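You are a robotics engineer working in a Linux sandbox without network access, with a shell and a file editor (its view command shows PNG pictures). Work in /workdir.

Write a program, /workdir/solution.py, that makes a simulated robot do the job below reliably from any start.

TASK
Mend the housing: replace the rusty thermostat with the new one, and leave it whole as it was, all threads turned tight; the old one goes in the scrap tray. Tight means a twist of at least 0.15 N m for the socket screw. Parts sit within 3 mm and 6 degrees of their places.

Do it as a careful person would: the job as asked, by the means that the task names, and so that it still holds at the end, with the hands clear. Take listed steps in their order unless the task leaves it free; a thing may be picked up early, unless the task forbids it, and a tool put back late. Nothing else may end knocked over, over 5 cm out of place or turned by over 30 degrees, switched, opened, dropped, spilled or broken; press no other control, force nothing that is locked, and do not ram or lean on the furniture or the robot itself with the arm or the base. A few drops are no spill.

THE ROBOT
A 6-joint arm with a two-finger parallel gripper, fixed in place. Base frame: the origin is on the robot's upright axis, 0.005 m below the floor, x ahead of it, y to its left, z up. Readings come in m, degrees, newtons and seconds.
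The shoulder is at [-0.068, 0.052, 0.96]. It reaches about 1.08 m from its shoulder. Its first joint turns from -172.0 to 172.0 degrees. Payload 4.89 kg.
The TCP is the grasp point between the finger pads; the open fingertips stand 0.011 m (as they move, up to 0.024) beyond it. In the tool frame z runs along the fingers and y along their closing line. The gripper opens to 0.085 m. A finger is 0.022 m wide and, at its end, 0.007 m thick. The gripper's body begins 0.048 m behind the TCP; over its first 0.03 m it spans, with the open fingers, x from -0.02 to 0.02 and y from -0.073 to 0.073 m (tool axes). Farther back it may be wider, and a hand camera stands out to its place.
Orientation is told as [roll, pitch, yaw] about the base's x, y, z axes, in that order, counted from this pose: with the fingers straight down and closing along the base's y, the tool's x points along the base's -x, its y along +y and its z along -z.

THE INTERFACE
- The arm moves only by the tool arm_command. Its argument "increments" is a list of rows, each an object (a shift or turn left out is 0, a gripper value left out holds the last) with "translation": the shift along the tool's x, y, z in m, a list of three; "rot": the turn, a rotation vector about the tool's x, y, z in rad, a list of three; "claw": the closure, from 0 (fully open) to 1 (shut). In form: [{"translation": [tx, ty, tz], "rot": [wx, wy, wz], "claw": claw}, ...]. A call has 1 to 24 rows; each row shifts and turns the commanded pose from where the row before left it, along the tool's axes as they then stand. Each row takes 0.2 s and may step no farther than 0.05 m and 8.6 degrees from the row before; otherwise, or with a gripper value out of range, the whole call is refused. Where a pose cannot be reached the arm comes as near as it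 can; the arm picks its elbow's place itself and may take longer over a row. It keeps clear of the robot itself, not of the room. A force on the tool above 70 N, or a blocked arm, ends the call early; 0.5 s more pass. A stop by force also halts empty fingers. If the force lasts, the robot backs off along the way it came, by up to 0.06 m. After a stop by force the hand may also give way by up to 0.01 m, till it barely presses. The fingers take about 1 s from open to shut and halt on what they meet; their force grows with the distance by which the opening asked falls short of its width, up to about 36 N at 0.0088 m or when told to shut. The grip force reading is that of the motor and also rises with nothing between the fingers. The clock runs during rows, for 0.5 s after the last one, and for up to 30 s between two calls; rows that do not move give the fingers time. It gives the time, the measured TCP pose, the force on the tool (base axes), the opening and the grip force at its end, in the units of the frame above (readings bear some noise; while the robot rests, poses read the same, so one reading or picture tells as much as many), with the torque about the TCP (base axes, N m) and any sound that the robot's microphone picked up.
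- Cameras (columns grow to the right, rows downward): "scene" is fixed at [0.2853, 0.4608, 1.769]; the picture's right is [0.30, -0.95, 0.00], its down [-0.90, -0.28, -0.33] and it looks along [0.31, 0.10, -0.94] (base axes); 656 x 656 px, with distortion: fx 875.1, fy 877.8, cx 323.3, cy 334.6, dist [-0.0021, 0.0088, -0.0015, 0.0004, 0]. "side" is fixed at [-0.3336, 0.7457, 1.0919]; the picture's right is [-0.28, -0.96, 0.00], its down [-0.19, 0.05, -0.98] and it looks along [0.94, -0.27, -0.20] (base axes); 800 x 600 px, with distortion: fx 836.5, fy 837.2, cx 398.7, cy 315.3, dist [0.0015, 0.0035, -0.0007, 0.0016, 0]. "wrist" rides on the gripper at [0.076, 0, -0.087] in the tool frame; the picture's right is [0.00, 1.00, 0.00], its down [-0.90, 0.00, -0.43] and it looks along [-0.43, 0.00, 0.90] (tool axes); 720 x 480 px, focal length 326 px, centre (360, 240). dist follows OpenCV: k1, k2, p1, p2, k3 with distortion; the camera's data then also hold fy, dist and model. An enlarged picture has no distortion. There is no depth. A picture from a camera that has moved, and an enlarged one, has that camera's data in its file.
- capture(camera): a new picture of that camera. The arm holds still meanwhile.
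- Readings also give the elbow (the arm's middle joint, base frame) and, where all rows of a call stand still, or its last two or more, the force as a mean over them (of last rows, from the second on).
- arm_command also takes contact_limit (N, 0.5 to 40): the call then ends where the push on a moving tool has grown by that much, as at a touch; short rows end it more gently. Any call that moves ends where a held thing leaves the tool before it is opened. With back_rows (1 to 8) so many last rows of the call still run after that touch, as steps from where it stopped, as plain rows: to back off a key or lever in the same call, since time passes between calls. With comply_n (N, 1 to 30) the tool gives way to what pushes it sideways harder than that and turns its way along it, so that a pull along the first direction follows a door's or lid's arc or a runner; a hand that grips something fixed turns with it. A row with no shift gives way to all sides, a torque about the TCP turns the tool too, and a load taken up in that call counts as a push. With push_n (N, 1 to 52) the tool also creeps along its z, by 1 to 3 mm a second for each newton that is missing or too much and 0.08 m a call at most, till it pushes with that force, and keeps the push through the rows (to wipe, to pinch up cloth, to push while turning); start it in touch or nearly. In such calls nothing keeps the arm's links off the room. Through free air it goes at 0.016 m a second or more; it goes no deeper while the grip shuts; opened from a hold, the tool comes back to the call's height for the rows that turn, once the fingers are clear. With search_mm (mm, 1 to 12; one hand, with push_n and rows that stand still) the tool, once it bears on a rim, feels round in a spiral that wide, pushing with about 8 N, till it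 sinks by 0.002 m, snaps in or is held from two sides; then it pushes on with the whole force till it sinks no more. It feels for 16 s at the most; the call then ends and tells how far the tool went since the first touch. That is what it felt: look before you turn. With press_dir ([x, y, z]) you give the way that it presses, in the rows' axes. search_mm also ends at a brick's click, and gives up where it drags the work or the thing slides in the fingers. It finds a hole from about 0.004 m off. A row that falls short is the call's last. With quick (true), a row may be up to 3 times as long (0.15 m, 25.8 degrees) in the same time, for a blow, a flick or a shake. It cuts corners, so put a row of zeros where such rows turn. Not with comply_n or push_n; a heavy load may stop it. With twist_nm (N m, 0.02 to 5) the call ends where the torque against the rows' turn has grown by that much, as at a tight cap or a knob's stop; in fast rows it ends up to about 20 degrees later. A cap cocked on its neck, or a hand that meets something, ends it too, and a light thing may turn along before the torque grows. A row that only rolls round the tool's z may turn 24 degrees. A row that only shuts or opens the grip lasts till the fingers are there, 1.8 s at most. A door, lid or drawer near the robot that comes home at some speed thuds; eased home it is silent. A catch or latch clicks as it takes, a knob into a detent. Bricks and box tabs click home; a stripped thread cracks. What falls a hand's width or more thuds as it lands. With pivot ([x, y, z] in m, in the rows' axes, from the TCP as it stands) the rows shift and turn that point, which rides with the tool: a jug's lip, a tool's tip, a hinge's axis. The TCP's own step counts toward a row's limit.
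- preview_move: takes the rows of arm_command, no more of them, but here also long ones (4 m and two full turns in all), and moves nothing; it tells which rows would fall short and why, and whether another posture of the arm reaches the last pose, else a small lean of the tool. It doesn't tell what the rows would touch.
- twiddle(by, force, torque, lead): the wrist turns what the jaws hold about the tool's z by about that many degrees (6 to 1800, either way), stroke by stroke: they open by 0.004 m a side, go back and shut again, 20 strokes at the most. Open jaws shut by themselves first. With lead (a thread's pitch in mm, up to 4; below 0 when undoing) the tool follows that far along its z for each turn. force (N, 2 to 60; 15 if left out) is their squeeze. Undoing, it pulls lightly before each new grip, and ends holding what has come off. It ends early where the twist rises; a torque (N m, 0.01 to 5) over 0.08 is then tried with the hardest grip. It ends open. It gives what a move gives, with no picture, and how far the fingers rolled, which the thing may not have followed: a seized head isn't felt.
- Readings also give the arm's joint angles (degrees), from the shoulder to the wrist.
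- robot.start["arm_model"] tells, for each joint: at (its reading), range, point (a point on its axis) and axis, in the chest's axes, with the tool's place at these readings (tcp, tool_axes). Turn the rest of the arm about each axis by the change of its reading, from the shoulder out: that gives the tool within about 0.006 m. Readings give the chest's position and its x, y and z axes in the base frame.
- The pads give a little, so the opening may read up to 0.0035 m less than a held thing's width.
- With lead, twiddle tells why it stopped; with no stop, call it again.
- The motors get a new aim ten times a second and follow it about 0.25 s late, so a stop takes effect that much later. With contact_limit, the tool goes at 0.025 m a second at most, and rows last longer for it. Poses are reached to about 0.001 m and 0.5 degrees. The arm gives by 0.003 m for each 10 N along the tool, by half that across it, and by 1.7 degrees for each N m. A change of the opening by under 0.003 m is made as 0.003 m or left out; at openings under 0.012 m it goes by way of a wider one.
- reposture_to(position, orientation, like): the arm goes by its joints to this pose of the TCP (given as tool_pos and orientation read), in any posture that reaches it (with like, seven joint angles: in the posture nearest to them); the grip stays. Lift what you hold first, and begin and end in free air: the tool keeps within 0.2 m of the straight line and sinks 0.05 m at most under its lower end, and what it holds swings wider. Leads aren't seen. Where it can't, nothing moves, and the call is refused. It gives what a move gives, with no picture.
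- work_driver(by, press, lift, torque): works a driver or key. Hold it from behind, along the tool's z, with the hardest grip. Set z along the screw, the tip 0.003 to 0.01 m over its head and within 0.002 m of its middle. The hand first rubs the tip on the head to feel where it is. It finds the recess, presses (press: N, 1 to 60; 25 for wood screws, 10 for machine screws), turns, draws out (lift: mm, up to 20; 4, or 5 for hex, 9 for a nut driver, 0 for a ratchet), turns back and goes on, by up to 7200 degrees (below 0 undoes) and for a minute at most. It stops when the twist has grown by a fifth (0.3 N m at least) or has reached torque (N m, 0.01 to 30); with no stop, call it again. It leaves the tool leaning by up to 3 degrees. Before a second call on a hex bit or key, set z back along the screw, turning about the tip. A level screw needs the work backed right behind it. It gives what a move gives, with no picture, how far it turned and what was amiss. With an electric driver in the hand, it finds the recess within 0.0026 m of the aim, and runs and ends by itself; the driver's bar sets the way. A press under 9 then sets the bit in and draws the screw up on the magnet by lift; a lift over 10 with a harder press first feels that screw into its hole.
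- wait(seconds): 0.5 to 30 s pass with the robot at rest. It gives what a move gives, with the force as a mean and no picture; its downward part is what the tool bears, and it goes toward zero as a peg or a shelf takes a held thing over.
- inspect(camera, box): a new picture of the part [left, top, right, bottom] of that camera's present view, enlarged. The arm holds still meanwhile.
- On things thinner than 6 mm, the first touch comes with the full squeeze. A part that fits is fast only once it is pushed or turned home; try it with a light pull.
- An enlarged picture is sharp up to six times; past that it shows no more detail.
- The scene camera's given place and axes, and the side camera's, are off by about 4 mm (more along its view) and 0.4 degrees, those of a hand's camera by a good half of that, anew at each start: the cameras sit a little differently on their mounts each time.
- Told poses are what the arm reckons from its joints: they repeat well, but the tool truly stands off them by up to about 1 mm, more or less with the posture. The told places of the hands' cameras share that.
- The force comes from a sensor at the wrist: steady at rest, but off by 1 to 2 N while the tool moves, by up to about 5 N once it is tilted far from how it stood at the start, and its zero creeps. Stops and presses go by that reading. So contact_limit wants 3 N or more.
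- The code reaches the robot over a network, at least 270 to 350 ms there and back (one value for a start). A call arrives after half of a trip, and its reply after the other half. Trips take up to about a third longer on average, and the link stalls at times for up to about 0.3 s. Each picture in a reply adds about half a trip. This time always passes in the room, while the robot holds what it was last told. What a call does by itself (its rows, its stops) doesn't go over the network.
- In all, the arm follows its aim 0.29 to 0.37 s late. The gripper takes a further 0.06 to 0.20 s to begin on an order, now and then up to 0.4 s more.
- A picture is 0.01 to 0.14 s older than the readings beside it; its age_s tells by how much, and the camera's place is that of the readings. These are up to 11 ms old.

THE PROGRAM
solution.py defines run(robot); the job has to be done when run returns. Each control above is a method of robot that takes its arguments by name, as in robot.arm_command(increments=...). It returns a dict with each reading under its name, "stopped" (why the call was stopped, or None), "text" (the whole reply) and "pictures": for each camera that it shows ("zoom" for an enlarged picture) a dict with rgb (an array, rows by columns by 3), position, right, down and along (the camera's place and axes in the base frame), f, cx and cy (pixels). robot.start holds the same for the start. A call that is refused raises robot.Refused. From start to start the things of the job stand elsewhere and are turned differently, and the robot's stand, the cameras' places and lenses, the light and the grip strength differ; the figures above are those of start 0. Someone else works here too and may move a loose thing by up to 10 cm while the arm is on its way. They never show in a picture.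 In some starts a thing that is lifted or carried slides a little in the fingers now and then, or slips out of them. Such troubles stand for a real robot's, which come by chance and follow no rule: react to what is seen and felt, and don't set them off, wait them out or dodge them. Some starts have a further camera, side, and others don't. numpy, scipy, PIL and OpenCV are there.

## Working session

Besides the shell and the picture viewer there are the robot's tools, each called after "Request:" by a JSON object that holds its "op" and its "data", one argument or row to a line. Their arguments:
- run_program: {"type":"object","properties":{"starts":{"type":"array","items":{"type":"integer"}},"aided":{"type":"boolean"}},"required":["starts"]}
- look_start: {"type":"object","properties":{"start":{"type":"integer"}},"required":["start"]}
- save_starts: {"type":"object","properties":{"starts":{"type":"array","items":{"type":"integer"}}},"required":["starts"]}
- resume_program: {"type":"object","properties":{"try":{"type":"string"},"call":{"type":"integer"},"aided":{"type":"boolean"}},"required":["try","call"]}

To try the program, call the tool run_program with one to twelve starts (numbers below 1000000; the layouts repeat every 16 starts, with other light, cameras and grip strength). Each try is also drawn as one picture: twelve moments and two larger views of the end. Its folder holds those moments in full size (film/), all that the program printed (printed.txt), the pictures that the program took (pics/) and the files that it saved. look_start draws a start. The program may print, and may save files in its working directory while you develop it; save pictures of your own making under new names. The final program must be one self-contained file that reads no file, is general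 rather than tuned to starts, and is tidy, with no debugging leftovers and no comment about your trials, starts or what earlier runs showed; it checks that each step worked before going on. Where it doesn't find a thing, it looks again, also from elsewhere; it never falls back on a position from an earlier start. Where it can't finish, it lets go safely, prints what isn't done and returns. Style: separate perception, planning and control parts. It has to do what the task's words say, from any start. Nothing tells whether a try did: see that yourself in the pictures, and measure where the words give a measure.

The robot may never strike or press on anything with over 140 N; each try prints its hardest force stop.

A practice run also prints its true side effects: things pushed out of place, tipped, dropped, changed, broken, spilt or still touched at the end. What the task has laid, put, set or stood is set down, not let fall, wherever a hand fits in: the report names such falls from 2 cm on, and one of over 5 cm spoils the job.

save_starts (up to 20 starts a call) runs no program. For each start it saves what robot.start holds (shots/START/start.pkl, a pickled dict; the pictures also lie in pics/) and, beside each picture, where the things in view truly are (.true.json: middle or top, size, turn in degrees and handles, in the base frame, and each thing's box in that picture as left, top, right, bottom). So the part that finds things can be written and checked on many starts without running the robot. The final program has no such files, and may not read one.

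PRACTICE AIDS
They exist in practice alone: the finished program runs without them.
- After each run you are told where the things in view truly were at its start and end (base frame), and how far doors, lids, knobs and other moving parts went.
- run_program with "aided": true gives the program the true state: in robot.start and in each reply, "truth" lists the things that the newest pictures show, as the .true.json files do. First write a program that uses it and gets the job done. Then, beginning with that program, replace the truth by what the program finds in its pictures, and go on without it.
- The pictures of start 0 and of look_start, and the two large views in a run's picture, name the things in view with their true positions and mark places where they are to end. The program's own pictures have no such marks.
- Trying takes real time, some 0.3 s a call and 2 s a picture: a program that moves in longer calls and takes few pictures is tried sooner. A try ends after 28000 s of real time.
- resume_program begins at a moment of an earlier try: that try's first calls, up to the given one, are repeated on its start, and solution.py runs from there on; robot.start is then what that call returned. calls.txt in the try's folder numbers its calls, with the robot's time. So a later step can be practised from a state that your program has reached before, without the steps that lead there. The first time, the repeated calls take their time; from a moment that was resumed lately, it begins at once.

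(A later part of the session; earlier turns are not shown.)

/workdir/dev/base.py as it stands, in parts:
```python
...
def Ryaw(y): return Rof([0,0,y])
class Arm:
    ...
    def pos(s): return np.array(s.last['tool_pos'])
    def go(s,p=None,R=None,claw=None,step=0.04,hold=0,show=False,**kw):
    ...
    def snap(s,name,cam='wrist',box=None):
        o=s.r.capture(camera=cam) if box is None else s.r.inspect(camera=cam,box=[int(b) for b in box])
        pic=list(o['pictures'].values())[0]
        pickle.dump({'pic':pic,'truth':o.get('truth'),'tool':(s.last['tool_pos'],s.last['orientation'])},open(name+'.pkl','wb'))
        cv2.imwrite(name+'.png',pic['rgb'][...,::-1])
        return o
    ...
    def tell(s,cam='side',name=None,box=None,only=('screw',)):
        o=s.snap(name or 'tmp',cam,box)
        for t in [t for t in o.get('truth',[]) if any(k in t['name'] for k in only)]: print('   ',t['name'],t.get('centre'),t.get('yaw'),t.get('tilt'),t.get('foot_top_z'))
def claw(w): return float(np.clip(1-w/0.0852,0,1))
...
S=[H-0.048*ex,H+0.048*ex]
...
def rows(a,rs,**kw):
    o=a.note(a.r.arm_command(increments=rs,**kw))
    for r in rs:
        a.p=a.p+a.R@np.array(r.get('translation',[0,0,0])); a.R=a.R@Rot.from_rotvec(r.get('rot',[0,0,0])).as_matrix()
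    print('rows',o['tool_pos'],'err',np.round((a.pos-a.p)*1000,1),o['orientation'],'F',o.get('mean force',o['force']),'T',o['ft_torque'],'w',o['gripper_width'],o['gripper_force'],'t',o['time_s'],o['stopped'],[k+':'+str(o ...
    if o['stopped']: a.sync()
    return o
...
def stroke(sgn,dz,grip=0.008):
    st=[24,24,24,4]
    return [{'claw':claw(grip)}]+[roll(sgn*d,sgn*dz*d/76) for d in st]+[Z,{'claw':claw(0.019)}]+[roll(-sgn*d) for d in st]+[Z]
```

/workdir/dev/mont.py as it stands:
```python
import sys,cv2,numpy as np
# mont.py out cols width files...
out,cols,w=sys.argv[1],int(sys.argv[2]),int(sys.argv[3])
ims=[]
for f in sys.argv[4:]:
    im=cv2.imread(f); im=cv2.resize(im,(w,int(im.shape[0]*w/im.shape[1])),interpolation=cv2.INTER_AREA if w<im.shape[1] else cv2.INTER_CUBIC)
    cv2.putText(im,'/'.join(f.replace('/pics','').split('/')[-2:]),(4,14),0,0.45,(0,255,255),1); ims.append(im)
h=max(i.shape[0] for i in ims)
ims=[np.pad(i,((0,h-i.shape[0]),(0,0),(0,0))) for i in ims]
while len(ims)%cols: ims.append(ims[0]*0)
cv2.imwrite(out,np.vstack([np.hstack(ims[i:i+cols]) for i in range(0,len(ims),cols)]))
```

```bash
cd /workdir; cd runs/009*; cat printed.txt | cut -c1-200 | sed 's/rows \[[^]]*\]//; s/\(err \[[^]]*\]\) \[[^]]*\]/\1/' | head -70
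```

```text
go [0.6603 0.5827 0.878 ] err [0.4 0.3 0.2] F [0.1, 0.3, 0.6] T [-0.03, 0.0, 0.01] w 0.034 36.0 t 472.7 None []
 err [-0.6 -0.1 -0.7] F [-0.18, 0.2, 1.41] T [-0.07, -0.06, 0.01] w 0.0552 0.0 t 474.7 None []
go [0.6603 0.5827 0.925 ] err [-0.6  0.1 -0.9] F [-0.6, -0.8, -0.1] T [0.1, -0.08, 0.01] w 0.0552 0.1 t 476.1 None []
go [0.6307 0.6205 0.925 ] err [-0.3  0.7 -0.2] F [0.0, -0.2, 1.3] T [0.0, 0.0, 0.0] w 0.0204 0.0 t 480.4 None []
go [0.6307 0.6205 0.925 ] err [-0.2  0.6 -0.1] F [0.2, -0.4, 1.2] T [0.04, 0.04, -0.01] w 0.0204 0.0 t 481.6 None []
go [0.6307 0.6205 0.865 ] err [-0.3  0.5 -0.2] F [-0.1, 0.2, 0.7] T [-0.05, -0.02, 0.02] w 0.0204 0.0 t 483.0 None []
go [0.6307 0.6205 0.8455] err [-0.1  0.6 -0.8] F [0.1, 0.0, 0.8] T [-0.02, 0.03, 0.02] w 0.0204 0.1 t 485.3 None []
 err [-0.5  0.2 -0.7] F [-0.47, -0.15, 0.35] T [-0.1, 0.01, 0.0] w 0.0132 18.5 t 488.3 None []
    socket screw [0.631, 0.621, 0.819] -10.0 0 [0.805, 0.833]
    socket screw [0.69, 0.545, 0.817] -146.0 0 [0.803, 0.831]
go [0.6307 0.6205 0.85  ] err [-0.8  0.3 -0.7] F [0.5, -0.4, -0.3] T [0.04, 0.07, -0.02] w 0.0132 18.7 t 491.3 None []
    socket screw [0.631, 0.621, 0.822] -10.0 0 [0.808, 0.836]
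    socket screw [0.69, 0.545, 0.817] -146.0 0 [0.803, 0.831]
go [0.6307 0.6205 0.846 ] err [-0.5  0.2 -0.7] F [0.0, 0.5, 0.0] T [-0.1, 0.01, 0.0] w 0.0132 18.0 t 494.6 None []
    socket screw [0.631, 0.621, 0.818] -10.0 0 [0.804, 0.832]
    socket screw [0.69, 0.545, 0.817] -146.0 0 [0.803, 0.831]
 err [-0.5  0.2 -0.6] F [0.22, 0.5, 0.12] T [-0.04, 0.03, 0.0] w 0.0204 0.1 t 497.2 None []
    socket screw [0.631, 0.62, 0.817] -10.0 0 [0.803, 0.831]
    socket screw [0.69, 0.545, 0.817] -146.0 0 [0.803, 0.831]
go [0.6307 0.6205 0.925 ] err [-0.8  0.4 -0.3] F [0.1, 0.1, 0.7] T [-0.03, 0.02, -0.01] w 0.0204 0.1 t 499.2 None []
go [0.6899 0.5449 0.925 ] err [-0.1 -0.2 -0.1] F [0.3, 0.0, 0.3] T [-0.04, 0.05, 0.01] w 0.0204 0.0 t 500.8 None []
go [0.6899 0.5449 0.925 ] err [-0.4  0.4 -0.6] F [0.0, -0.4, 1.1] T [0.02, 0.01, 0.01] w 0.0204 0.1 t 504.0 None []
go [0.6899 0.5449 0.865 ] err [-0.4  0.4 -0.4] F [-0.2, 0.1, 0.3] T [-0.02, -0.03, 0.01] w 0.0204 0.0 t 505.4 None []
go [0.6899 0.5449 0.8455] err [-0.2  0.2 -0.2] F [-0.8, 0.2, 0.9] T [-0.04, -0.11, 0.01] w 0.0204 0.1 t 507.9 None []
 err [-0.6 -0.3 -1.3] F [-0.23, -0.94, -1.72] T [0.05, 0.08, 0.02] w 0.0132 19.3 t 510.8 None []
    socket screw [0.631, 0.62, 0.817] -10.0 0 [0.803, 0.831]
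    socket screw [0.69, 0.545, 0.817] -70.0 0 [0.803, 0.831]
 err [-0.4 -0.4 -0.5] F [0.3, 0.1, 1.3] T [-0.04, 0.05, 0.0] w 0.0204 0.0 t 514.3 None []
 err [-0.2  0.  -0.2] F [0.56, -0.29, 0.65] T [-0.05, 0.09, 0.0] w 0.0127 19.8 t 517.2 None []
    socket screw [0.631, 0.62, 0.817] -10.0 0 [0.803, 0.831]
    socket screw [0.69, 0.545, 0.819] 6.0 0 [0.805, 0.833]
go [0.6899 0.5449 0.85  ] err [ 0.   0.3 -0.2] F [0.4, -0.5, 0.0] T [0.04, 0.06, -0.01] w 0.0127 19.7 t 520.3 None []
    socket screw [0.631, 0.62, 0.817] -10.0 0 [0.803, 0.831]
    socket screw [0.69, 0.545, 0.822] 6.0 0 [0.808, 0.836]
go [0.6899 0.5449 0.846 ] err [ 0.   0.1 -0.4] F [0.0, -0.6, 0.7] T [0.02, 0.01, 0.01] w 0.0127 19.9 t 523.5 None []
    socket screw [0.631, 0.62, 0.817] -10.0 0 [0.803, 0.831]
    socket screw [0.69, 0.545, 0.818] 6.0 0 [0.804, 0.832]
 err [ 0.   0.1 -0.3] F [-0.1, -0.21, 0.76] T [0.0, 0.0, 0.01] w 0.0199 0.1 t 525.9 None []
    socket screw [0.631, 0.62, 0.817] -10.0 0 [0.803, 0.831]
    socket screw [0.69, 0.545, 0.817] 5.0 0 [0.803, 0.831]
go [0.6899 0.5449 0.925 ] err [-0.3 -0.2 -0.6] F [0.1, -0.6, -0.1] T [0.06, 0.01, 0.0] w 0.0199 0.0 t 527.8 None []
go [0.6603 0.5827 0.925 ] err [-0.5  0.8 -0.3] F [-0.3, -0.2, 0.9] T [0.03, -0.04, 0.01] w 0.0548 0.0 t 532.1 None []
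go [0.6603 0.5827 0.878 ] err [-0.3  0.7 -0.3] F [0.1, 0.4, 1.3] T [-0.07, 0.02, 0.02] w 0.0548 0.1 t 534.0 None []
 err [-0.1  0.3 -0.2] F [0.79, -0.07, 1.47] T [-0.16, 0.05, 0.01] w 0.034 35.9 t 536.2 None []
    water outlet [0.66, 0.583, 0.839] -52.0 0 [0.803, 0.875]
    socket screw [0.631, 0.62, 0.817] -10.0 0 [0.803, 0.831]
    socket screw [0.69, 0.545, 0.817] 5.0 0 [0.803, 0.831]
go [0.6603 0.5827 0.882 ] err [-0.5  0.4 -0.8] F [-0.2, 0.4, -0.8] T [-0.07, -0.02, 0.01] w 0.034 35.5 t 540.3 None []
go [0.6603 0.5827 0.886 ] err [-0.6  0.6  0.2] F [-0.4, 0.0, -1.2] T [0.01, -0.04, 0.0] w 0.034 35.8 t 542.9 None []
go [0.6603 0.5827 0.89  ] err [-0.3  0.5 -0.2] F [-0.2, -0.2, -1.7] T [0.02, -0.04, -0.01] w 0.034 35.8 t 545.5 None []
    water outlet [0.66, 0.583, 0.851] -52.0 0 [0.815, 0.887]
    socket screw [0.631, 0.621, 0.822] -10.0 0 [0.808, 0.836]
    socket screw [0.69, 0.545, 0.822] 5.0 0 [0.808, 0.836]
```

```bash
cd /workdir; tail -1 runs/009*/calls.txt; cat dev/base.py > solution.py; cat >> solution.py <<'E'
def run(robot):
    a=Arm(robot)
    a.p=H+ez*0.145; a.R=Ryaw(yaw+90)
    B=[200,240,460,440]; ALL=('screw','outlet','thermo')
    a.go(H+ez*0.18,step=0.005,hold=3)
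    a.snap('o2'); a.tell('side','so3',B,only=('screw','outlet'))
    a.snap('o2z',box=[200,110,520,324])
    P=H-0.13*ey-0.04*ex
    a.go(P+ez*0.18,step=0.02)
    a.snap('o2zb',box=[200,110,520,324])
    a.go(P+ez*0.09,step=0.02)
    a.go(P+ez*0.07,step=0.001,contact_limit=4)
    zp=a.pos[2]
    rows(a,[{'claw':claw(0.055)},Z,Z])
    a.go(P+ez*0.12,step=0.02)
    a.snap('o3z',box=[225,110,495,290]); a.tell('side','so5',[220,280,480,500],only=('screw','outlet'))
    a.go(H+ez*0.14)
    a.snap('h0z',box=[225,110,495,290])
    a.go(H+ez*0.12+ey*0.076)
    a.snap('h1z',box=[210,0,510,200])
    a.go(H+ez*0.13,Ryaw(yaw),claw=claw(0.03))
    a.snap('h2z',box=[270,160,450,280])
    a.go(H+ez*0.09,step=0.005)
    rows(a,[{'claw':1},Z,Z])
    a.snap('t0z',box=[270,180,450,300])
    for i in range(2): a.go(a.p+ez*0.004,step=0.001,hold=3)
    a.go(H+ez*0.16,step=0.01)
    a.snap('t1z',box=[270,180,450,300]); a.tell('side','st1',B,only=('rusty',))
    T=np.array([0.498,0.706,0.749])
    a.go(T+ez*0.156)
    a.go(T+ez*0.075,step=0.02)
    a.go(T+ez*0.06,step=0.001,contact_limit=3)
    rows(a,[{'claw':claw(0.03)},Z,Z])
    a.go(T+ez*0.12,step=0.02)
    a.tell('wrist','t2',None,only=('rusty',))
    a.go(H+ez*0.13,Ryaw(yaw+90))
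    a.snap('e0z',box=[225,110,495,290]);a.tell('side','se',[250,340,370,450],only=())
    a.go(H+ez*0.12+ey*0.076)
    a.snap('e1z',box=[210,0,510,200])
    N=np.array([0.675,0.446,0.745])
    a.go(N+ez*0.13,Ryaw(-41))
    a.go(N+ez*0.066,step=0.01)
    rows(a,[{'claw':1},Z,Z])
    a.go(N+ez*0.15,step=0.02)
    a.snap('n1z',box=[270,180,450,300])
    a.go(H+ez*0.15,Ryaw(yaw))
    a.snap('n2z',box=[270,180,450,300])
    a.go(H+ez*0.13,step=0.01)
    a.go(H+ez*0.085,step=0.002,contact_limit=4)
    rows(a,[{'claw':claw(0.03)},Z,Z])
    a.go(H+ez*0.13,step=0.02)
    a.tell('wrist','n3z',[270,160,450,280],only=('new',))
    a.go(P+ez*0.13,Ryaw(yaw+90),claw=claw(0.055))
    a.go(P+ez*0.075,step=0.02)
    rows(a,[{'claw':1},Z,Z])
    a.go(P+ez*0.09,step=0.003)
    a.go(P+ez*0.18,step=0.02)
    a.go(H+ez*0.18,step=0.02)
    a.tell('wrist','p1z',[200,110,520,324],only=ALL)
    a.go(H+ez*0.152,step=0.003,contact_limit=4)
    a.tell('wrist','p2z',[200,110,520,324],only=ALL)
    a.go(H+ez*0.128,step=0.001,contact_limit=5)
    rows(a,[{'claw':claw(0.055)},Z,Z])
    a.go(H+ez*0.18,step=0.02)
    a.tell('wrist','p3z',[240,120,480,280],only=ALL)
    for k in (0,):
        a.go(S[k]+ez*0.18,Ryaw(yaw+180*k+38),claw=claw(0.02))
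        a.go(S[k]+ez*0.12)
        a.go(S[k]+ez*0.1025,step=0.003)
        for i in range(6):
            rows(a,stroke(1,0.00125*76/360))
            a.tell('wrist','s%d_%d'%(k,i),[280,200,440,360])
        rows(a,[{'claw':claw(0.008)},Z,Z])
        a.go(a.p+ez*0.002,step=0.001,hold=3)
        a.go(a.p-ez*0.002,step=0.001,hold=3)
        rows(a,[{'claw':claw(0.02)},Z,Z])
E
```

```text
210 546.0 s inspect
```

Request:
{"op": "resume_program", "data": {
  "try": "runs/009_start0",
  "call": 210,
  "aided": true
}}

```text
start 0: the program ran to its end; ended at 703 s after 82 calls; force stops 0; side effects: none; picture: runs/010_start0/film.png
truly, at the start (base frame, m): new thermostat middle [0.675, 0.446, 0.773], turned -41.0 degrees; water outlet middle [0.66, 0.583, 0.839], turned -52.0 degrees; socket screw middle [0.631, 0.62, 0.81], turned -52.0 degrees; socket screw middle [0.69, 0.545, 0.81], turned -52.0 degrees; rusty thermostat middle [0.66, 0.583, 0.797], turned -52.0 degrees; scrap top [0.498, 0.706, 0.749], turned -34.0 degrees
truly, at the end (base frame, m): new thermostat middle [0.66, 0.582, 0.797], turned -58.0 degrees; water outlet middle [0.658, 0.581, 0.842], turned -73.0 degrees; socket screw middle [0.658, 0.805, 0.75], turned 117.0 degrees; socket screw middle [0.619, 0.354, 0.75], turned -166.0 degrees; rusty thermostat middle [0.498, 0.705, 0.777], turned -52.0 degrees; scrap top [0.498, 0.706, 0.749], turned -34.0 degrees; scrap tray middle [0.498, 0.706, 0.762], turned -34.0 degrees; leaflet middle [0.86, 0.737, 0.878], turned -58.0 degrees; hex key middle [0.807, 0.419, 0.818], turned -52.0 degrees
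 err [ 0.1 -0.  -1. ] [0.0, -0.4, -14.4] F [0.3, -0.6, 1.0] T [0.06, 0.03, 0.01] w 0.0199 0.1 t 663.1 None []
go [0.6307 0.6205 0.865 ] err [ 0.1  0.1 -0.7] [0.2, -0.1, -14.2] F [-0.8, 0.1, 1.5] T [-0.02, -0.11, 0.01] w 0.0199 0.0 t 664.5 None []
go [0.6307 0.6205 0.8475] err [ 0.3  0.4 -0.5] [0.3, 0.0, -14.3] F [0.0, -0.5, 1.1] T [0.06, -0.01, 0.03] w 0.0199 0.0 t 666.7 None []
rows [0.6309, 0.6209, 0.8468] err [ 0.2  0.4 -0.4] [0.3, 0.0, -14.2] F [0.6, -0.8, 1.3] T [0.11, 0.08, 0.01] w 0.0192 0.0 t 670.7 None []
    socket screw [0.658, 0.805, 0.75] 117.0 81 [0.739, 0.762]
    socket screw [0.619, 0.354, 0.75] -166.0 81 [0.739, 0.762]
rows [0.6309, 0.621, 0.8466] err [ 0.2  0.5 -0.4] [0.3, 0.0, -14.3] F [0.2, -0.5, 1.3] T [0.05, 0.03, 0.0] w 0.0187 0.1 t 675.4 None []
    socket screw [0.658, 0.805, 0.75] 117.0 81 [0.739, 0.762]
    socket screw [0.619, 0.354, 0.75] -166.0 81 [0.739, 0.762]
rows [0.631, 0.6211, 0.8459] err [ 0.3  0.6 -0.8] [0.3, -0.1, -14.2] F [0.3, -0.2, 0.5] T [0.01, 0.04, 0.01] w 0.0187 0.0 t 679.9 None []
    socket screw [0.658, 0.805, 0.75] 117.0 81 [0.739, 0.762]
    socket screw [0.619, 0.354, 0.75] -166.0 81 [0.739, 0.762]
rows [0.6312, 0.6209, 0.8458] err [ 0.5  0.4 -0.6] [0.2, 0.1, -14.2] F [0.0, -0.6, 0.7] T [0.07, 0.01, 0.01] w 0.0187 0.0 t 684.5 None []
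    socket screw [0.658, 0.805, 0.75] 117.0 81 [0.739, 0.762]
    socket screw [0.619, 0.354, 0.75] -166.0 81 [0.739, 0.762]
rows [0.631, 0.6208, 0.8456] err [ 0.3  0.3 -0.6] [0.1, 0.0, -14.3] F [0.1, -0.1, 1.2] T [0.0, 0.01, 0.0] w 0.0187 0.0 t 689.1 None []
    socket screw [0.658, 0.805, 0.75] 117.0 81 [0.739, 0.762]
    socket screw [0.619, 0.354, 0.75] -166.0 81 [0.739, 0.762]
rows [0.631, 0.6208, 0.8449] err [ 0.3  0.3 -1. ] [0.1, 0.0, -14.3] F [0.2, -0.2, 1.4] T [0.02, 0.03, 0.01] w 0.0187 0.0 t 693.7 None []
    socket screw [0.658, 0.805, 0.75] 117.0 81 [0.739, 0.762]
    socket screw [0.619, 0.354, 0.75] -166.0 81 [0.739, 0.762]
rows [0.631, 0.6208, 0.8448] err [ 0.3  0.3 -1.1] [0.1, 0.0, -14.3] F [0.05, -0.04, 1.43] T [0.01, 0.0, 0.01] w 0.0076 0.1 t 696.2 None []
go [0.6307 0.6205 0.8479] err [ 0.3  0.2 -1. ] [0.1, 0.0, -14.3] F [0.2, -0.4, 0.8] T [0.04, 0.02, 0.01] w 0.0076 0.1 t 698.4 None []
go [0.6307 0.6205 0.8459] err [ 0.3  0.2 -0.9] [0.1, 0.0, -14.3] F [0.4, -0.4, 1.1] T [0.03, 0.05, 0.02] w 0.0076 0.1 t 700.6 None []
rows [0.631, 0.6208, 0.845] err [ 0.3  0.3 -0.9] [0.1, 0.0, -14.3] F [0.51, -0.25, 1.14] T [0.02, 0.06, 0.01] w 0.0196 0.1 t 702.4 None []
```

```bash
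cd /workdir; cd runs/010*; cat printed.txt | cut -c1-200 | sed 's/rows \[[^]]*\]//; s/\(err \[[^]]*\]\) \[[^]]*\]/\1/; s/T \[[^]]*\]//' | head -62; python3 ../../dev/mont.py ../../pics/a.png 3 600 so3.png o2z.png o3z.png h0z.png h1z.png t1z.png e0z.png e1z.png se.png n2z.png n3z.png p2z.png
```

```text
go [0.6603 0.5827 0.925 ] err [ 0.1  0.8 -0.2] F [-0.1, -0.6, -1.8]  w 0.034 36.0 t 549.5 None []
    water outlet [0.66, 0.584, 0.886] -52.0 0 [0.85, 0.922]
    socket screw [0.631, 0.621, 0.857] -10.0 0 [0.843, 0.871]
    socket screw [0.69, 0.545, 0.857] 5.0 0 [0.843, 0.871]
go [0.5332 0.5342 0.925 ] err [-0.5  0.1 -0.3] F [-0.2, 0.0, -1.6]  w 0.034 36.0 t 553.7 None []
go [0.5332 0.5342 0.835 ] err [-0.4  0.3  0.1] F [0.3, 0.4, -1.2]  w 0.034 35.5 t 556.4 None []
go [0.5332 0.5342 0.815 ] err [-0.4  0.5  5. ] F [-0.2, 0.0, -1.3]  w 0.034 35.8 t 561.0 stopped in row 19: the force on the tool changed by as much as was aske
stopped in row 19: the force on the tool changed by as much as was asked; the commanded pose now lies on the row's line, as far along as the tool got
 err [0.  0.  0.1] F [-0.18, -0.05, 0.0]  w 0.0552 0.1 t 563.0 None []
go [0.5332 0.5342 0.865 ] err [ 0.1 -0.4  0. ] F [-0.9, -0.3, 0.1]  w 0.0552 0.0 t 564.6 None []
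    water outlet [0.533, 0.535, 0.781] -52.0 0 [0.745, 0.817]
    socket screw [0.504, 0.572, 0.759] -10.0 0 [0.745, 0.773]
    socket screw [0.563, 0.496, 0.759] 5.0 0 [0.745, 0.773]
go [0.6603 0.5827 0.885 ] err [-0.4 -0.3 -1.1] F [-0.6, -0.3, -0.3]  w 0.0552 0.0 t 567.8 None []
go [0.7202 0.6295 0.865 ] err [-1.  -0.6  0.2] F [0.3, -0.9, 1.1]  w 0.0552 0.1 t 569.9 None []
go [0.6603 0.5827 0.875 ] err [-0.5  0.2 -0.5] F [1.2, -0.3, 0.2]  w 0.0304 0.1 t 573.9 None []
go [0.6603 0.5827 0.835 ] err [-0.7 -0.2 -0.5] F [0.6, -0.2, 0.9]  w 0.0304 0.0 t 577.2 None []
 err [-0.7 -0.2 -0.3] F [0.33, -0.18, 1.08]  w 0.012 35.7 t 579.3 None []
go [0.6603 0.5827 0.839 ] err [-0.4  0.  -1. ] F [0.0, 0.2, -0.5]  w 0.012 35.6 t 582.5 None []
go [0.6603 0.5827 0.843 ] err [-0.5 -0.1 -0.6] F [0.6, 0.1, -0.2]  w 0.012 35.8 t 585.1 None []
go [0.6603 0.5827 0.905 ] err [-0.7 -0.2  0. ] F [-0.2, -0.1, -0.3]  w 0.012 36.0 t 587.5 None []
    rusty thermostat [0.66, 0.582, 0.867] -52.0 0 [0.839, 0.896]
go [0.498 0.706 0.905] err [-0.6  0.5 -1.1] F [-0.4, 0.1, -0.1]  w 0.012 36.0 t 590.9 None []
go [0.498 0.706 0.824] err [-0.3 -0.6 -1.4] F [0.0, 0.1, 0.4]  w 0.012 35.8 t 593.0 None []
go [0.498 0.706 0.809] err [-0.2 -0.7  5.6] F [0.5, -0.5, 1.0]  w 0.012 36.5 t 596.4 stopped in row 12: the force on the tool changed by as much as was asked; t
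stopped in row 12: the force on the tool changed by as much as was asked; the commanded pose now lies on the row's line, as far along as the tool got
 err [0. 0. 0.] F [0.39, -0.52, 0.73]  w 0.0304 0.2 t 598.4 None []
go [0.498 0.706 0.869] err [-0.4  0.1  0.1] F [0.4, -0.7, 0.3]  w 0.0304 0.0 t 600.0 None []
    rusty thermostat [0.498, 0.705, 0.777] -52.0 0 [0.749, 0.806]
go [0.6603 0.5827 0.875 ] err [-0.2 -0.8  0.5] F [-0.5, -0.6, 1.0]  w 0.0304 0.0 t 604.0 None []
go [0.7202 0.6295 0.865 ] err [-0.2 -0.1  1.2] F [-0.2, -0.7, 0.4]  w 0.0304 0.1 t 606.7 None []
go [0.675 0.446 0.875] err [-0.2 -0.6  0.7] F [0.2, -0.1, 0.5]  w 0.0304 0.1 t 610.4 None []
go [0.675 0.446 0.811] err [-0.6 -0.3  0.6] F [0.2, -0.6, 0.9]  w 0.0304 0.1 t 612.8 None []
 err [-0.6 -0.3  0.8] F [0.2, -0.36, 1.15]  w 0.012 36.4 t 615.0 None []
go [0.675 0.446 0.895] err [-0.5 -0.2  0.5] F [0.0, -0.2, -0.6]  w 0.012 36.1 t 617.0 None []
go [0.6603 0.5827 0.895 ] err [-0.6 -0.2  0.9] F [-0.6, -0.9, -0.1]  w 0.012 36.2 t 619.4 None []
go [0.6603 0.5827 0.875 ] err [-0.4  0.   0.8] F [0.5, -0.2, 0.9]  w 0.012 35.9 t 621.6 None []
go [0.6603 0.5827 0.83  ] err [-0.1 -0.2  5.9] F [0.2, -0.3, 1.3]  w 0.012 35.1 t 627.2 stopped in row 23: the force on the tool changed by as much as was asked
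stopped in row 23: the force on the tool changed by as much as was asked; the commanded pose now lies on the row's line, as far along as the tool got
 err [0. 0. 0.] F [-0.12, -0.42, 1.16]  w 0.0304 0.1 t 629.2 None []
go [0.6603 0.5827 0.875 ] err [ 0.  -0.2 -0.1] F [-0.5, -0.2, 0.1]  w 0.0304 0.1 t 630.7 None []
    new thermostat [0.66, 0.582, 0.797] -52.0 0 [0.769, 0.826]
go [0.5332 0.5342 0.875 ] err [-0.2  0.8  0. ] F [0.1, -0.4, 0.8]  w 0.0552 0.0 t 634.8 None []
go [0.5332 0.5342 0.82  ] err [-0.4  1.   0. ] F [0.4, -0.1, 1.6]  w 0.0552 0.0 t 636.4 None []
 err [-0.5  1.   0.3] F [0.19, -0.11, 1.7]  w 0.034 35.5 t 638.6 None []
go [0.5332 0.5342 0.835 ] err [-0.6  1.1  0.4] F [0.7, -0.8, -1.9]  w 0.034 35.9 t 640.9 None []
go [0.5332 0.5342 0.925 ] err [-1.2  0.3 -0.1] F [0.1, -0.4, -2.1]  w 0.034 35.7 t 642.8 None []
go [0.6603 0.5827 0.925 ] err [-0.8  0.   0.1] F [-0.2, -0.2, -1.6]  w 0.034 35.8 t 645.2 None []
    new thermostat [0.66, 0.582, 0.797] -52.0 0 [0.769, 0.826]
    water outlet [0.659, 0.582, 0.886] -52.0 0 [0.85, 0.922]
    socket screw [0.631, 0.619, 0.857] -10.0 0 [0.843, 0.871]
    socket screw [0.69, 0.544, 0.857] 5.0 0 [0.843, 0.871]
    rusty thermostat [0.498, 0.705, 0.777] -52.0 0 [0.749, 0.806]
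go [0.6603 0.5827 0.897 ] err [-0.3  0.3  0. ] F [0.5, -0.1, -0.5]  w 0.034 36.1 t 648.9 None []
    new thermostat [0.66, 0.582, 0.797] -52.0 0 [0.769, 0.826]
    water outlet [0.66, 0.583, 0.858] -52.0 0 [0.822, 0.894]
    socket screw [0.631, 0.62, 0.829] -10.0 0 [0.815, 0.843]
    socket screw [0.69, 0.544, 0.829] 5.0 0 [0.815, 0.843]
    rusty thermostat [0.498, 0.705, 0.777] -52.0 0 [0.749, 0.806]
go [0.6603 0.5827 0.873 ] err [ 0.3  0.5 -0.1] F [1.4, 0.6, 0.2]  w 0.0336 36.1 t 656.5 None []
 err [-0.7  0.1 -0.4] F [0.62, -0.43, 0.97]  w 0.0552 0.1 t 658.5 None []
go [0.6603 0.5827 0.925 ] err [-0.7  0.  -1.1] F [-0.2, -0.7, 0.5]  w 0.0552 0.1 t 660.1 None []
```

View /workdir/pics/a.png

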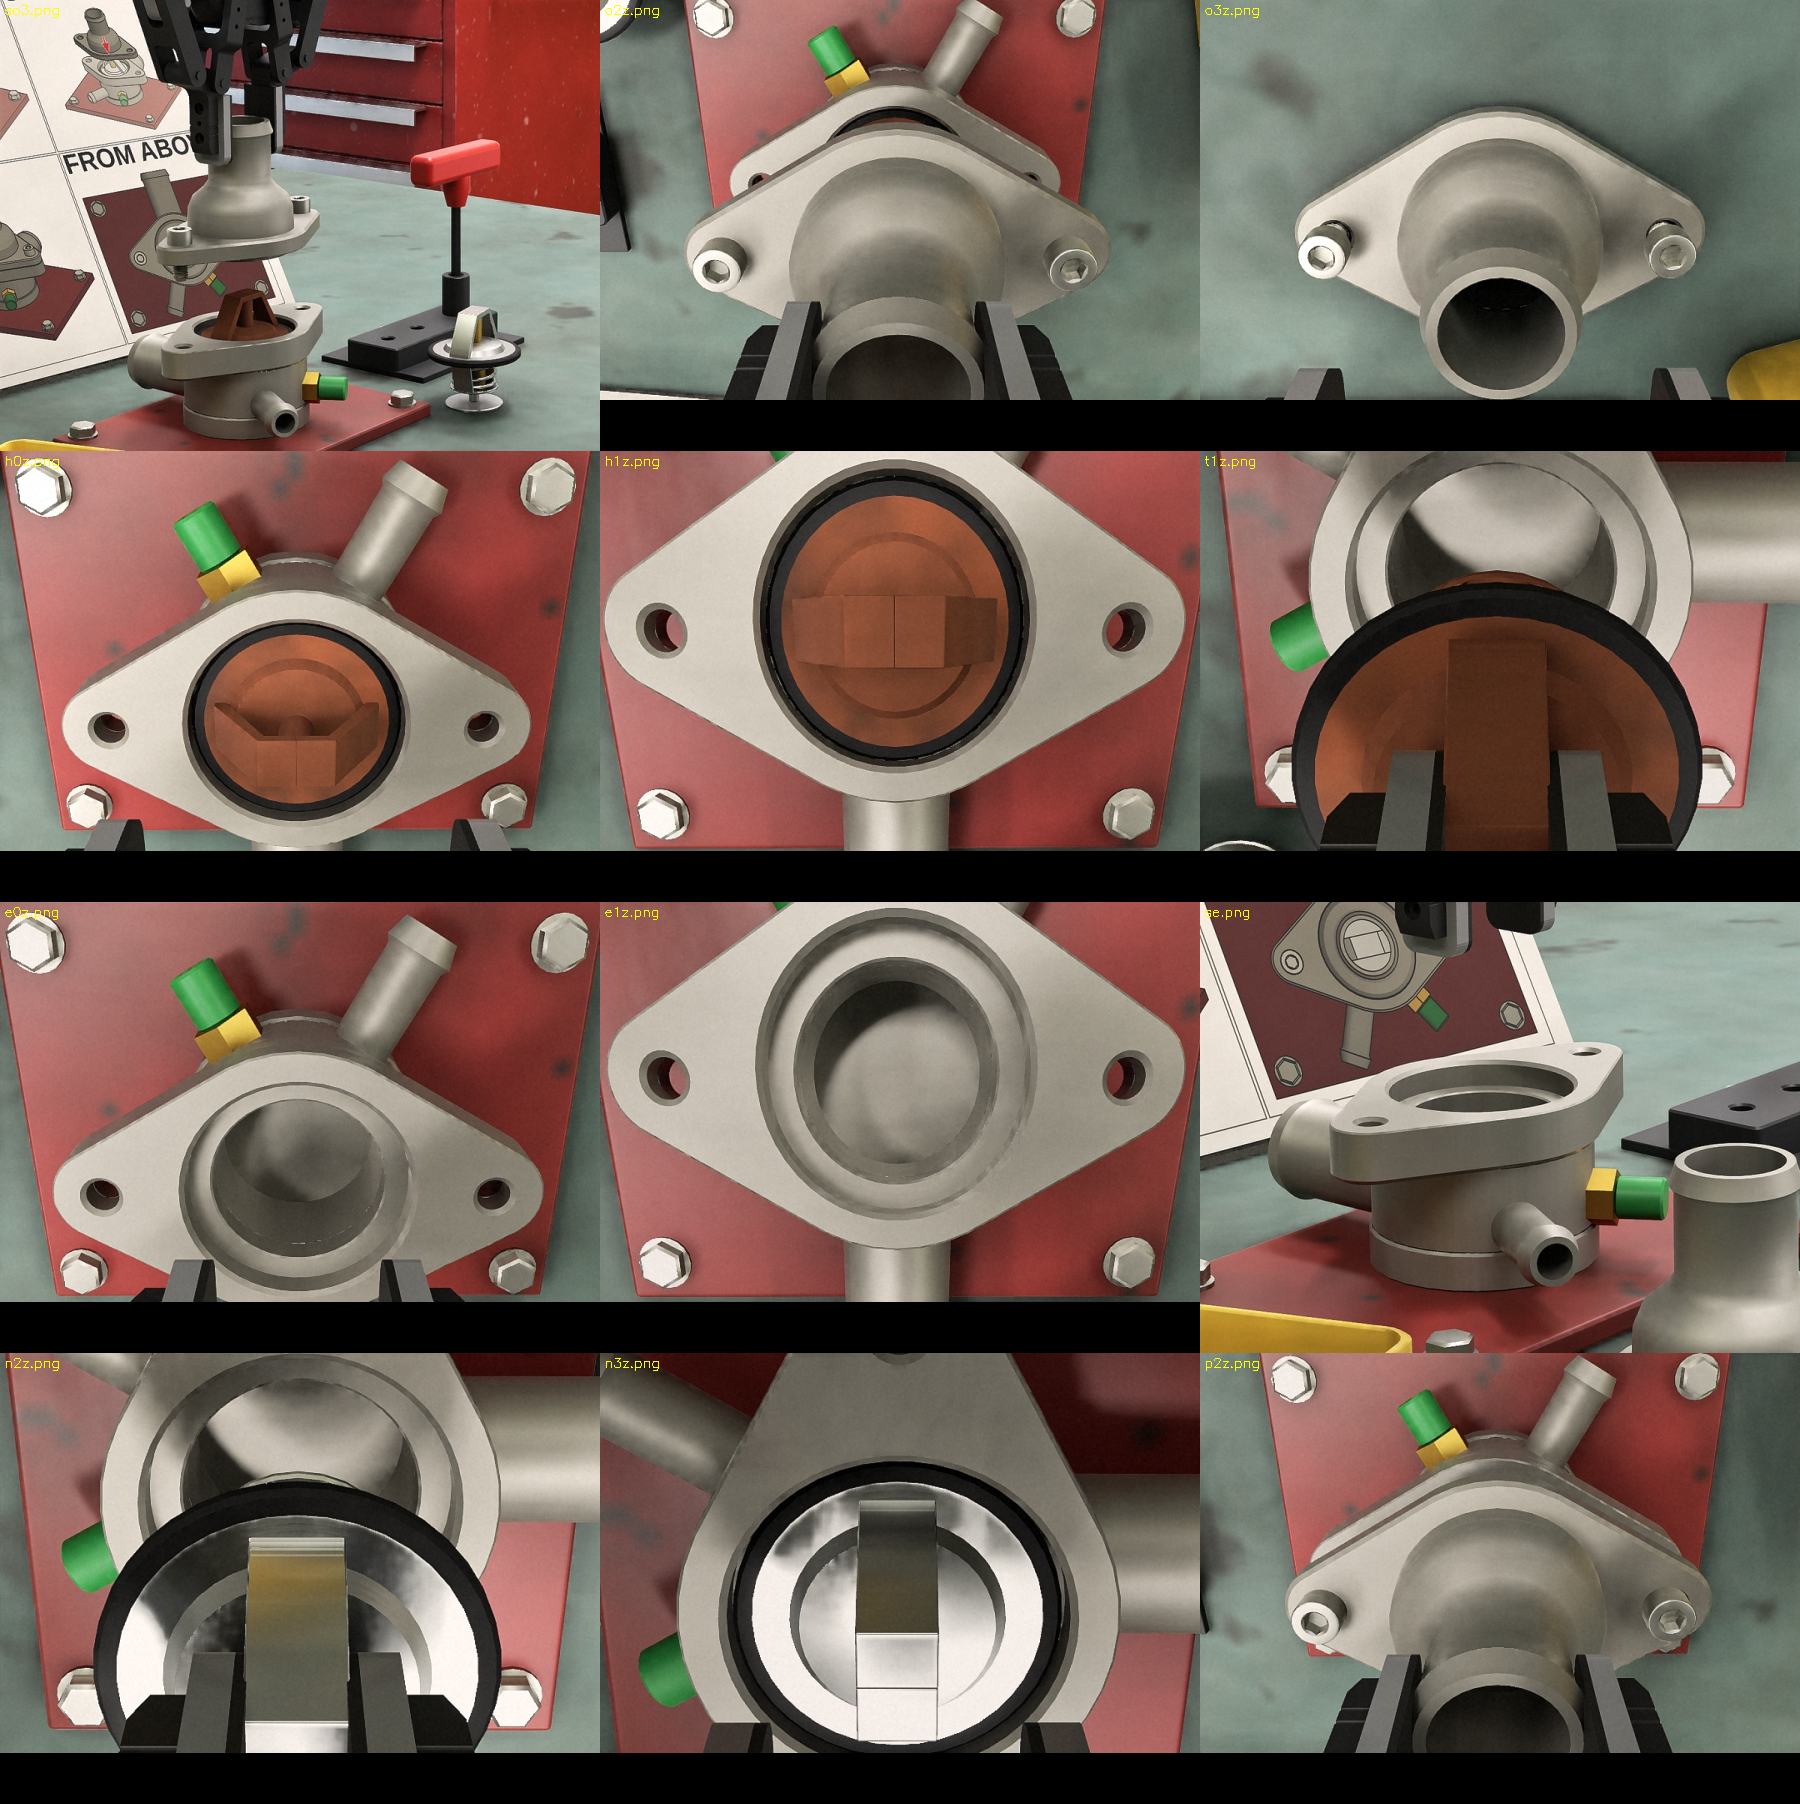

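```bash
cd /workdir; grep -n "^26[0-9]\|^27[0-2]" runs/010*/calls.txt; sed -n 63,70p runs/010*/printed.txt; cat dev/base.py > solution.py; cat >> solution.py <<'E'
def run(robot):
    a=Arm(robot)
    a.p=H+ez*0.152; a.R=Ryaw(yaw+90)
    B=[240,300,380,430]; ALL=('screw','outlet','new')
    for i in range(12):
        a.go(a.p-ez*0.002,step=0.001,contact_limit=5)
        a.tell('side','p%02d'%i,B,only=ALL)
    rows(a,[{'claw':claw(0.055)},Z,Z])
    a.tell('side','q',B,only=ALL)
E
```

```text
260:260 634.8 s arm_command
261:261 636.4 s arm_command
262:262 638.6 s arm_command
263:263 640.9 s arm_command
264:264 642.8 s arm_command
265:265 645.2 s arm_command
266:266 645.7 s inspect
267:267 648.9 s arm_command
268:268 649.3 s inspect
269:269 655.3 s arm_command
270:270 656.5 s arm_command
271:271 658.5 s arm_command
272:272 660.1 s arm_command
    new thermostat [0.66, 0.582, 0.797] -58.0 0 [0.769, 0.826]
    water outlet [0.658, 0.581, 0.842] -73.0 5 [0.802, 0.882]
    socket screw [0.658, 0.805, 0.75] 117.0 81 [0.739, 0.762]
    socket screw [0.619, 0.354, 0.75] -166.0 81 [0.739, 0.762]
    rusty thermostat [0.498, 0.705, 0.777] -52.0 0 [0.749, 0.806]
go [0.6307 0.6205 0.925 ] err [ 0.1 -0.  -1. ] [0.0, -0.4, -14.4] F [0.3, -0.6, 1.0] T [0.06, 0.03, 0.01] w 0.0199 0.1 t 663.1 None []
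go [0.6307 0.6205 0.865 ] err [ 0.1  0.1 -0.7] [0.2, -0.1, -14.2] F [-0.8, 0.1, 1.5] T [-0.02, -0.11, 0.01] w 0.0199 0.0 t 664.5 None []
go [0.6307 0.6205 0.8475] err [ 0.3  0.4 -0.5] [0.3, 0.0, -14.3] F [0.0, -0.5, 1.1] T [0.06, -0.01, 0.03] w 0.0199 0.0 t 666.7 None []
```

Request:
{"op": "resume_program", "data": {
  "try": "runs/010_start0",
  "call": 268,
  "aided": true
}}

```text
start 0: the program ran to its end; ended at 680 s after 26 calls; force stops 0; side effects: none; picture: runs/011_start0/film.png
truly, at the start (base frame, m): new thermostat middle [0.675, 0.446, 0.773], turned -41.0 degrees; water outlet middle [0.66, 0.583, 0.839], turned -52.0 degrees; socket screw middle [0.631, 0.62, 0.81], turned -52.0 degrees; socket screw middle [0.69, 0.545, 0.81], turned -52.0 degrees; rusty thermostat middle [0.66, 0.583, 0.797], turned -52.0 degrees; scrap top [0.498, 0.706, 0.749], turned -34.0 degrees
truly, at the end (base frame, m): new thermostat middle [0.661, 0.582, 0.797], turned -45.0 degrees; water outlet middle [0.663, 0.585, 0.842], turned -41.0 degrees; socket screw middle [0.619, 0.603, 0.758], turned -40.0 degrees; socket screw middle [0.703, 0.555, 0.814], turned 121.0 degrees; rusty thermostat middle [0.498, 0.705, 0.777], turned -52.0 degrees; scrap top [0.498, 0.706, 0.749], turned -34.0 degrees; hex key middle [0.807, 0.419, 0.818], turned -52.0 degrees; scrap tray middle [0.498, 0.706, 0.762], turned -34.0 degrees; leaflet middle [0.86, 0.737, 0.878], turned -58.0 degrees
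6.1 t 666.8 None []
    new thermostat [0.661, 0.582, 0.797] -46.0 0 [0.769, 0.826]
    water outlet [0.662, 0.584, 0.847] -45.0 10 [0.804, 0.89]
    socket screw [0.619, 0.603, 0.758] -40.0 81 [0.747, 0.77]
    socket screw [0.699, 0.554, 0.821] 122.0 13 [0.806, 0.836]
go [0.6603 0.5827 0.879 ] err [-0.1 -0.3  0.3] [0.1, -0.1, 37.6] F [-0.6, 0.3, 0.6] T [-0.08, -0.05, 0.01] w 0.0336 35.6 t 669.0 None []
    new thermostat [0.661, 0.583, 0.797] -46.0 0 [0.769, 0.826]
    water outlet [0.662, 0.584, 0.846] -45.0 10 [0.803, 0.888]
    socket screw [0.619, 0.603, 0.758] -40.0 81 [0.747, 0.77]
    socket screw [0.699, 0.554, 0.821] 122.0 13 [0.806, 0.836]
go [0.6603 0.5827 0.877 ] err [-0.1 -0.3  2.2] [0.1, -0.1, 37.6] F [-0.5, 0.0, 5.2] T [-0.09, 0.03, 0.02] w 0.0336 36.0 t 671.2 None []
    new thermostat [0.661, 0.583, 0.797] -46.0 0 [0.769, 0.826]
    water outlet [0.662, 0.584, 0.846] -45.0 10 [0.803, 0.888]
    socket screw [0.619, 0.603, 0.758] -40.0 81 [0.747, 0.77]
    socket screw [0.699, 0.554, 0.821] 122.0 13 [0.806, 0.836]
go [0.6603 0.5827 0.875 ] err [ 0.2 -0.3  2.1] [0.1, -0.2, 37.6] F [0.1, -0.4, -0.4] T [0.06, -0.03, 0.01] w 0.0336 36.1 t 673.6 stopped in row 3: the force on the tool changed by as much as was asked; the commanded pose now lies on the row's line, as far along as the tool got []
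stopped in row 3: the force on the tool changed by as much as was asked; the commanded pose now lies on the row's line, as far along as the tool got
    new thermostat [0.661, 0.583, 0.797] -46.0 0 [0.769, 0.826]
    water outlet [0.662, 0.584, 0.844] -45.0 9 [0.802, 0.886]
    socket screw [0.619, 0.603, 0.758] -40.0 81 [0.747, 0.77]
    socket screw [0.698, 0.552, 0.82] 119.0 28 [0.804, 0.836]
go [0.6605 0.5824 0.8751] err [0.  0.1 1.9] [0.0, -0.1, 37.7] F [-0.3, -0.4, 3.1] T [0.0, 0.01, 0.06] w 0.0336 36.0 t 675.9 None []
    new thermostat [0.661, 0.583, 0.797] -46.0 0 [0.769, 0.826]
    water outlet [0.662, 0.584, 0.843] -45.0 9 [0.802, 0.885]
    socket screw [0.619, 0.603, 0.758] -40.0 81 [0.747, 0.77]
    socket screw [0.699, 0.552, 0.818] 117.0 28 [0.802, 0.834]
rows [0.6605, 0.5823, 0.877] err [ 0.  -0.1  1.9] [0.0, -0.2, 37.7] F [0.04, -0.24, 0.57] T [0.07, 0.0, 0.01] w 0.0552 0.0 t 679.0 None []
    new thermostat [0.661, 0.582, 0.797] -45.0 0 [0.769, 0.826]
    water outlet [0.663, 0.585, 0.842] -41.0 5 [0.802, 0.882]
    socket screw [0.619, 0.603, 0.758] -40.0 81 [0.747, 0.77]
    socket screw [0.703, 0.555, 0.814] 121.0 7 [0.799, 0.829]
```

```bash
cd /workdir; cd runs/011*; cat printed.txt | cut -c1-200 | sed 's/rows \[[^]]*\]//' | head -70; python3 ../../dev/mont.py ../../pics/a.png 4 450 p02.png p04.png p06.png p08.png p09.png p10.png p11.png q.png
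```

```text
go [0.6603 0.5827 0.895 ] err [-0.2  0.2  0.2] [0.1, -0.2, 37.6] F [0.6, -0.1, -0.7] T [-0.01, 0.08, 0.01] w 0.034 35.9 t 651.1 None []
    new thermostat [0.66, 0.582, 0.797] -52.0 0 [0.769, 0.826]
    water outlet [0.66, 0.583, 0.856] -52.0 0 [0.82, 0.892]
    socket screw [0.631, 0.62, 0.827] -10.0 0 [0.813, 0.841]
    socket screw [0.69, 0.544, 0.827] 5.0 0 [0.813, 0.841]
go [0.6603 0.5827 0.893 ] err [ 0.   0.4 -0.3] [0.1, -0.2, 37.6] F [0.2, 0.1, -1.0] T [-0.02, 0.03, 0.02] w 0.034 35.9 t 653.2 None []
    new thermostat [0.66, 0.582, 0.797] -52.0 0 [0.769, 0.826]
    water outlet [0.66, 0.583, 0.853] -52.0 0 [0.817, 0.889]
    socket screw [0.631, 0.62, 0.824] -10.0 0 [0.81, 0.838]
    socket screw [0.69, 0.544, 0.824] 5.0 0 [0.81, 0.838]
go [0.6603 0.5827 0.891 ] err [-0.1  0.5 -0.1] [0.1, -0.2, 37.6] F [0.8, -0.5, -1.1] T [0.06, 0.11, 0.03] w 0.034 36.1 t 655.6 None []
    new thermostat [0.66, 0.582, 0.797] -52.0 0 [0.769, 0.826]
    water outlet [0.66, 0.583, 0.852] -52.0 0 [0.816, 0.888]
    socket screw [0.631, 0.62, 0.823] -10.0 0 [0.809, 0.837]
    socket screw [0.691, 0.544, 0.823] 5.0 0 [0.809, 0.837]
go [0.6603 0.5827 0.889 ] err [0.  0.6 0.3] [0.1, -0.2, 37.6] F [0.0, -0.8, -0.7] T [0.12, -0.01, 0.03] w 0.034 35.9 t 658.0 None []
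    new thermostat [0.66, 0.582, 0.797] -52.0 0 [0.769, 0.826]
    water outlet [0.66, 0.583, 0.85] -52.0 0 [0.814, 0.886]
    socket screw [0.631, 0.62, 0.821] -10.0 0 [0.807, 0.835]
    socket screw [0.691, 0.545, 0.821] 5.0 0 [0.807, 0.835]
go [0.6603 0.5827 0.887 ] err [ 0.1 -0.2 -0.1] [0.1, -0.2, 37.6] F [-0.2, -0.7, -1.0] T [0.08, -0.02, 0.02] w 0.0336 35.9 t 660.2 None []
    new thermostat [0.66, 0.582, 0.797] -46.0 0 [0.769, 0.826]
    water outlet [0.662, 0.584, 0.853] -45.0 10 [0.811, 0.896]
    socket screw [0.619, 0.603, 0.758] -40.0 81 [0.747, 0.77]
    socket screw [0.7, 0.555, 0.825] 122.0 10 [0.81, 0.84]
go [0.6603 0.5827 0.885 ] err [ 0.1 -0.3  0. ] [0.1, -0.2, 37.6] F [-0.2, -0.4, -0.9] T [0.06, -0.02, 0.02] w 0.0336 35.9 t 662.4 None []
    new thermostat [0.66, 0.582, 0.797] -46.0 0 [0.769, 0.826]
    water outlet [0.662, 0.584, 0.851] -45.0 10 [0.809, 0.894]
    socket screw [0.619, 0.603, 0.758] -40.0 81 [0.747, 0.77]
    socket screw [0.7, 0.555, 0.824] 122.0 10 [0.808, 0.839]
go [0.6603 0.5827 0.883 ] err [-0.1 -0.4 -0.3] [0.1, -0.2, 37.6] F [0.3, -0.4, 0.1] T [0.04, 0.03, 0.01] w 0.0336 35.5 t 664.6 None []
    new thermostat [0.66, 0.582, 0.797] -46.0 0 [0.769, 0.826]
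    water outlet [0.662, 0.584, 0.849] -45.0 10 [0.807, 0.892]
    socket screw [0.619, 0.603, 0.758] -40.0 81 [0.747, 0.77]
    socket screw [0.699, 0.554, 0.821] 122.0 12 [0.806, 0.836]
go [0.6603 0.5827 0.881 ] err [ 0.1 -0.4 -0.5] [0.1, -0.2, 37.6] F [-0.1, -0.2, -0.1] T [0.01, 0.01, 0.02] w 0.0336 36.1 t 666.8 None []
    new thermostat [0.661, 0.582, 0.797] -46.0 0 [0.769, 0.826]
    water outlet [0.662, 0.584, 0.847] -45.0 10 [0.804, 0.89]
    socket screw [0.619, 0.603, 0.758] -40.0 81 [0.747, 0.77]
    socket screw [0.699, 0.554, 0.821] 122.0 13 [0.806, 0.836]
go [0.6603 0.5827 0.879 ] err [-0.1 -0.3  0.3] [0.1, -0.1, 37.6] F [-0.6, 0.3, 0.6] T [-0.08, -0.05, 0.01] w 0.0336 35.6 t 669.0 None []
    new thermostat [0.661, 0.583, 0.797] -46.0 0 [0.769, 0.826]
    water outlet [0.662, 0.584, 0.846] -45.0 10 [0.803, 0.888]
    socket screw [0.619, 0.603, 0.758] -40.0 81 [0.747, 0.77]
    socket screw [0.699, 0.554, 0.821] 122.0 13 [0.806, 0.836]
go [0.6603 0.5827 0.877 ] err [-0.1 -0.3  2.2] [0.1, -0.1, 37.6] F [-0.5, 0.0, 5.2] T [-0.09, 0.03, 0.02] w 0.0336 36.0 t 671.2 None []
    new thermostat [0.661, 0.583, 0.797] -46.0 0 [0.769, 0.826]
    water outlet [0.662, 0.584, 0.846] -45.0 10 [0.803, 0.888]
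    socket screw [0.619, 0.603, 0.758] -40.0 81 [0.747, 0.77]
    socket screw [0.699, 0.554, 0.821] 122.0 13 [0.806, 0.836]
go [0.6603 0.5827 0.875 ] err [ 0.2 -0.3  2.1] [0.1, -0.2, 37.6] F [0.1, -0.4, -0.4] T [0.06, -0.03, 0.01] w 0.0336 36.1 t 673.6 stopped in row 3: the force on the tool changed by as much as was asked
stopped in row 3: the force on the tool changed by as much as was asked; the commanded pose now lies on the row's line, as far along as the tool got
    new thermostat [0.661, 0.583, 0.797] -46.0 0 [0.769, 0.826]
    water outlet [0.662, 0.584, 0.844] -45.0 9 [0.802, 0.886]
    socket screw [0.619, 0.603, 0.758] -40.0 81 [0.747, 0.77]
    socket screw [0.698, 0.552, 0.82] 119.0 28 [0.804, 0.836]
go [0.6605 0.5824 0.8751] err [0.  0.1 1.9] [0.0, -0.1, 37.7] F [-0.3, -0.4, 3.1] T [0.0, 0.01, 0.06] w 0.0336 36.0 t 675.9 None []
    new thermostat [0.661, 0.583, 0.797] -46.0 0 [0.769, 0.826]
    water outlet [0.662, 0.584, 0.843] -45.0 9 [0.802, 0.885]
    socket screw [0.619, 0.603, 0.758] -40.0 81 [0.747, 0.77]
    socket screw [0.699, 0.552, 0.818] 117.0 28 [0.802, 0.834]
 err [ 0.  -0.1  1.9] [0.0, -0.2, 37.7] F [0.04, -0.24, 0.57] T [0.07, 0.0, 0.01] w 0.0552 0.0 t 679.0 None []
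    new thermostat [0.661, 0.582, 0.797] -45.0 0 [0.769, 0.826]
    water outlet [0.663, 0.585, 0.842] -41.0 5 [0.802, 0.882]
    socket screw [0.619, 0.603, 0.758] -40.0 81 [0.747, 0.77]
    socket screw [0.703, 0.555, 0.814] 121.0 7 [0.799, 0.829]
```

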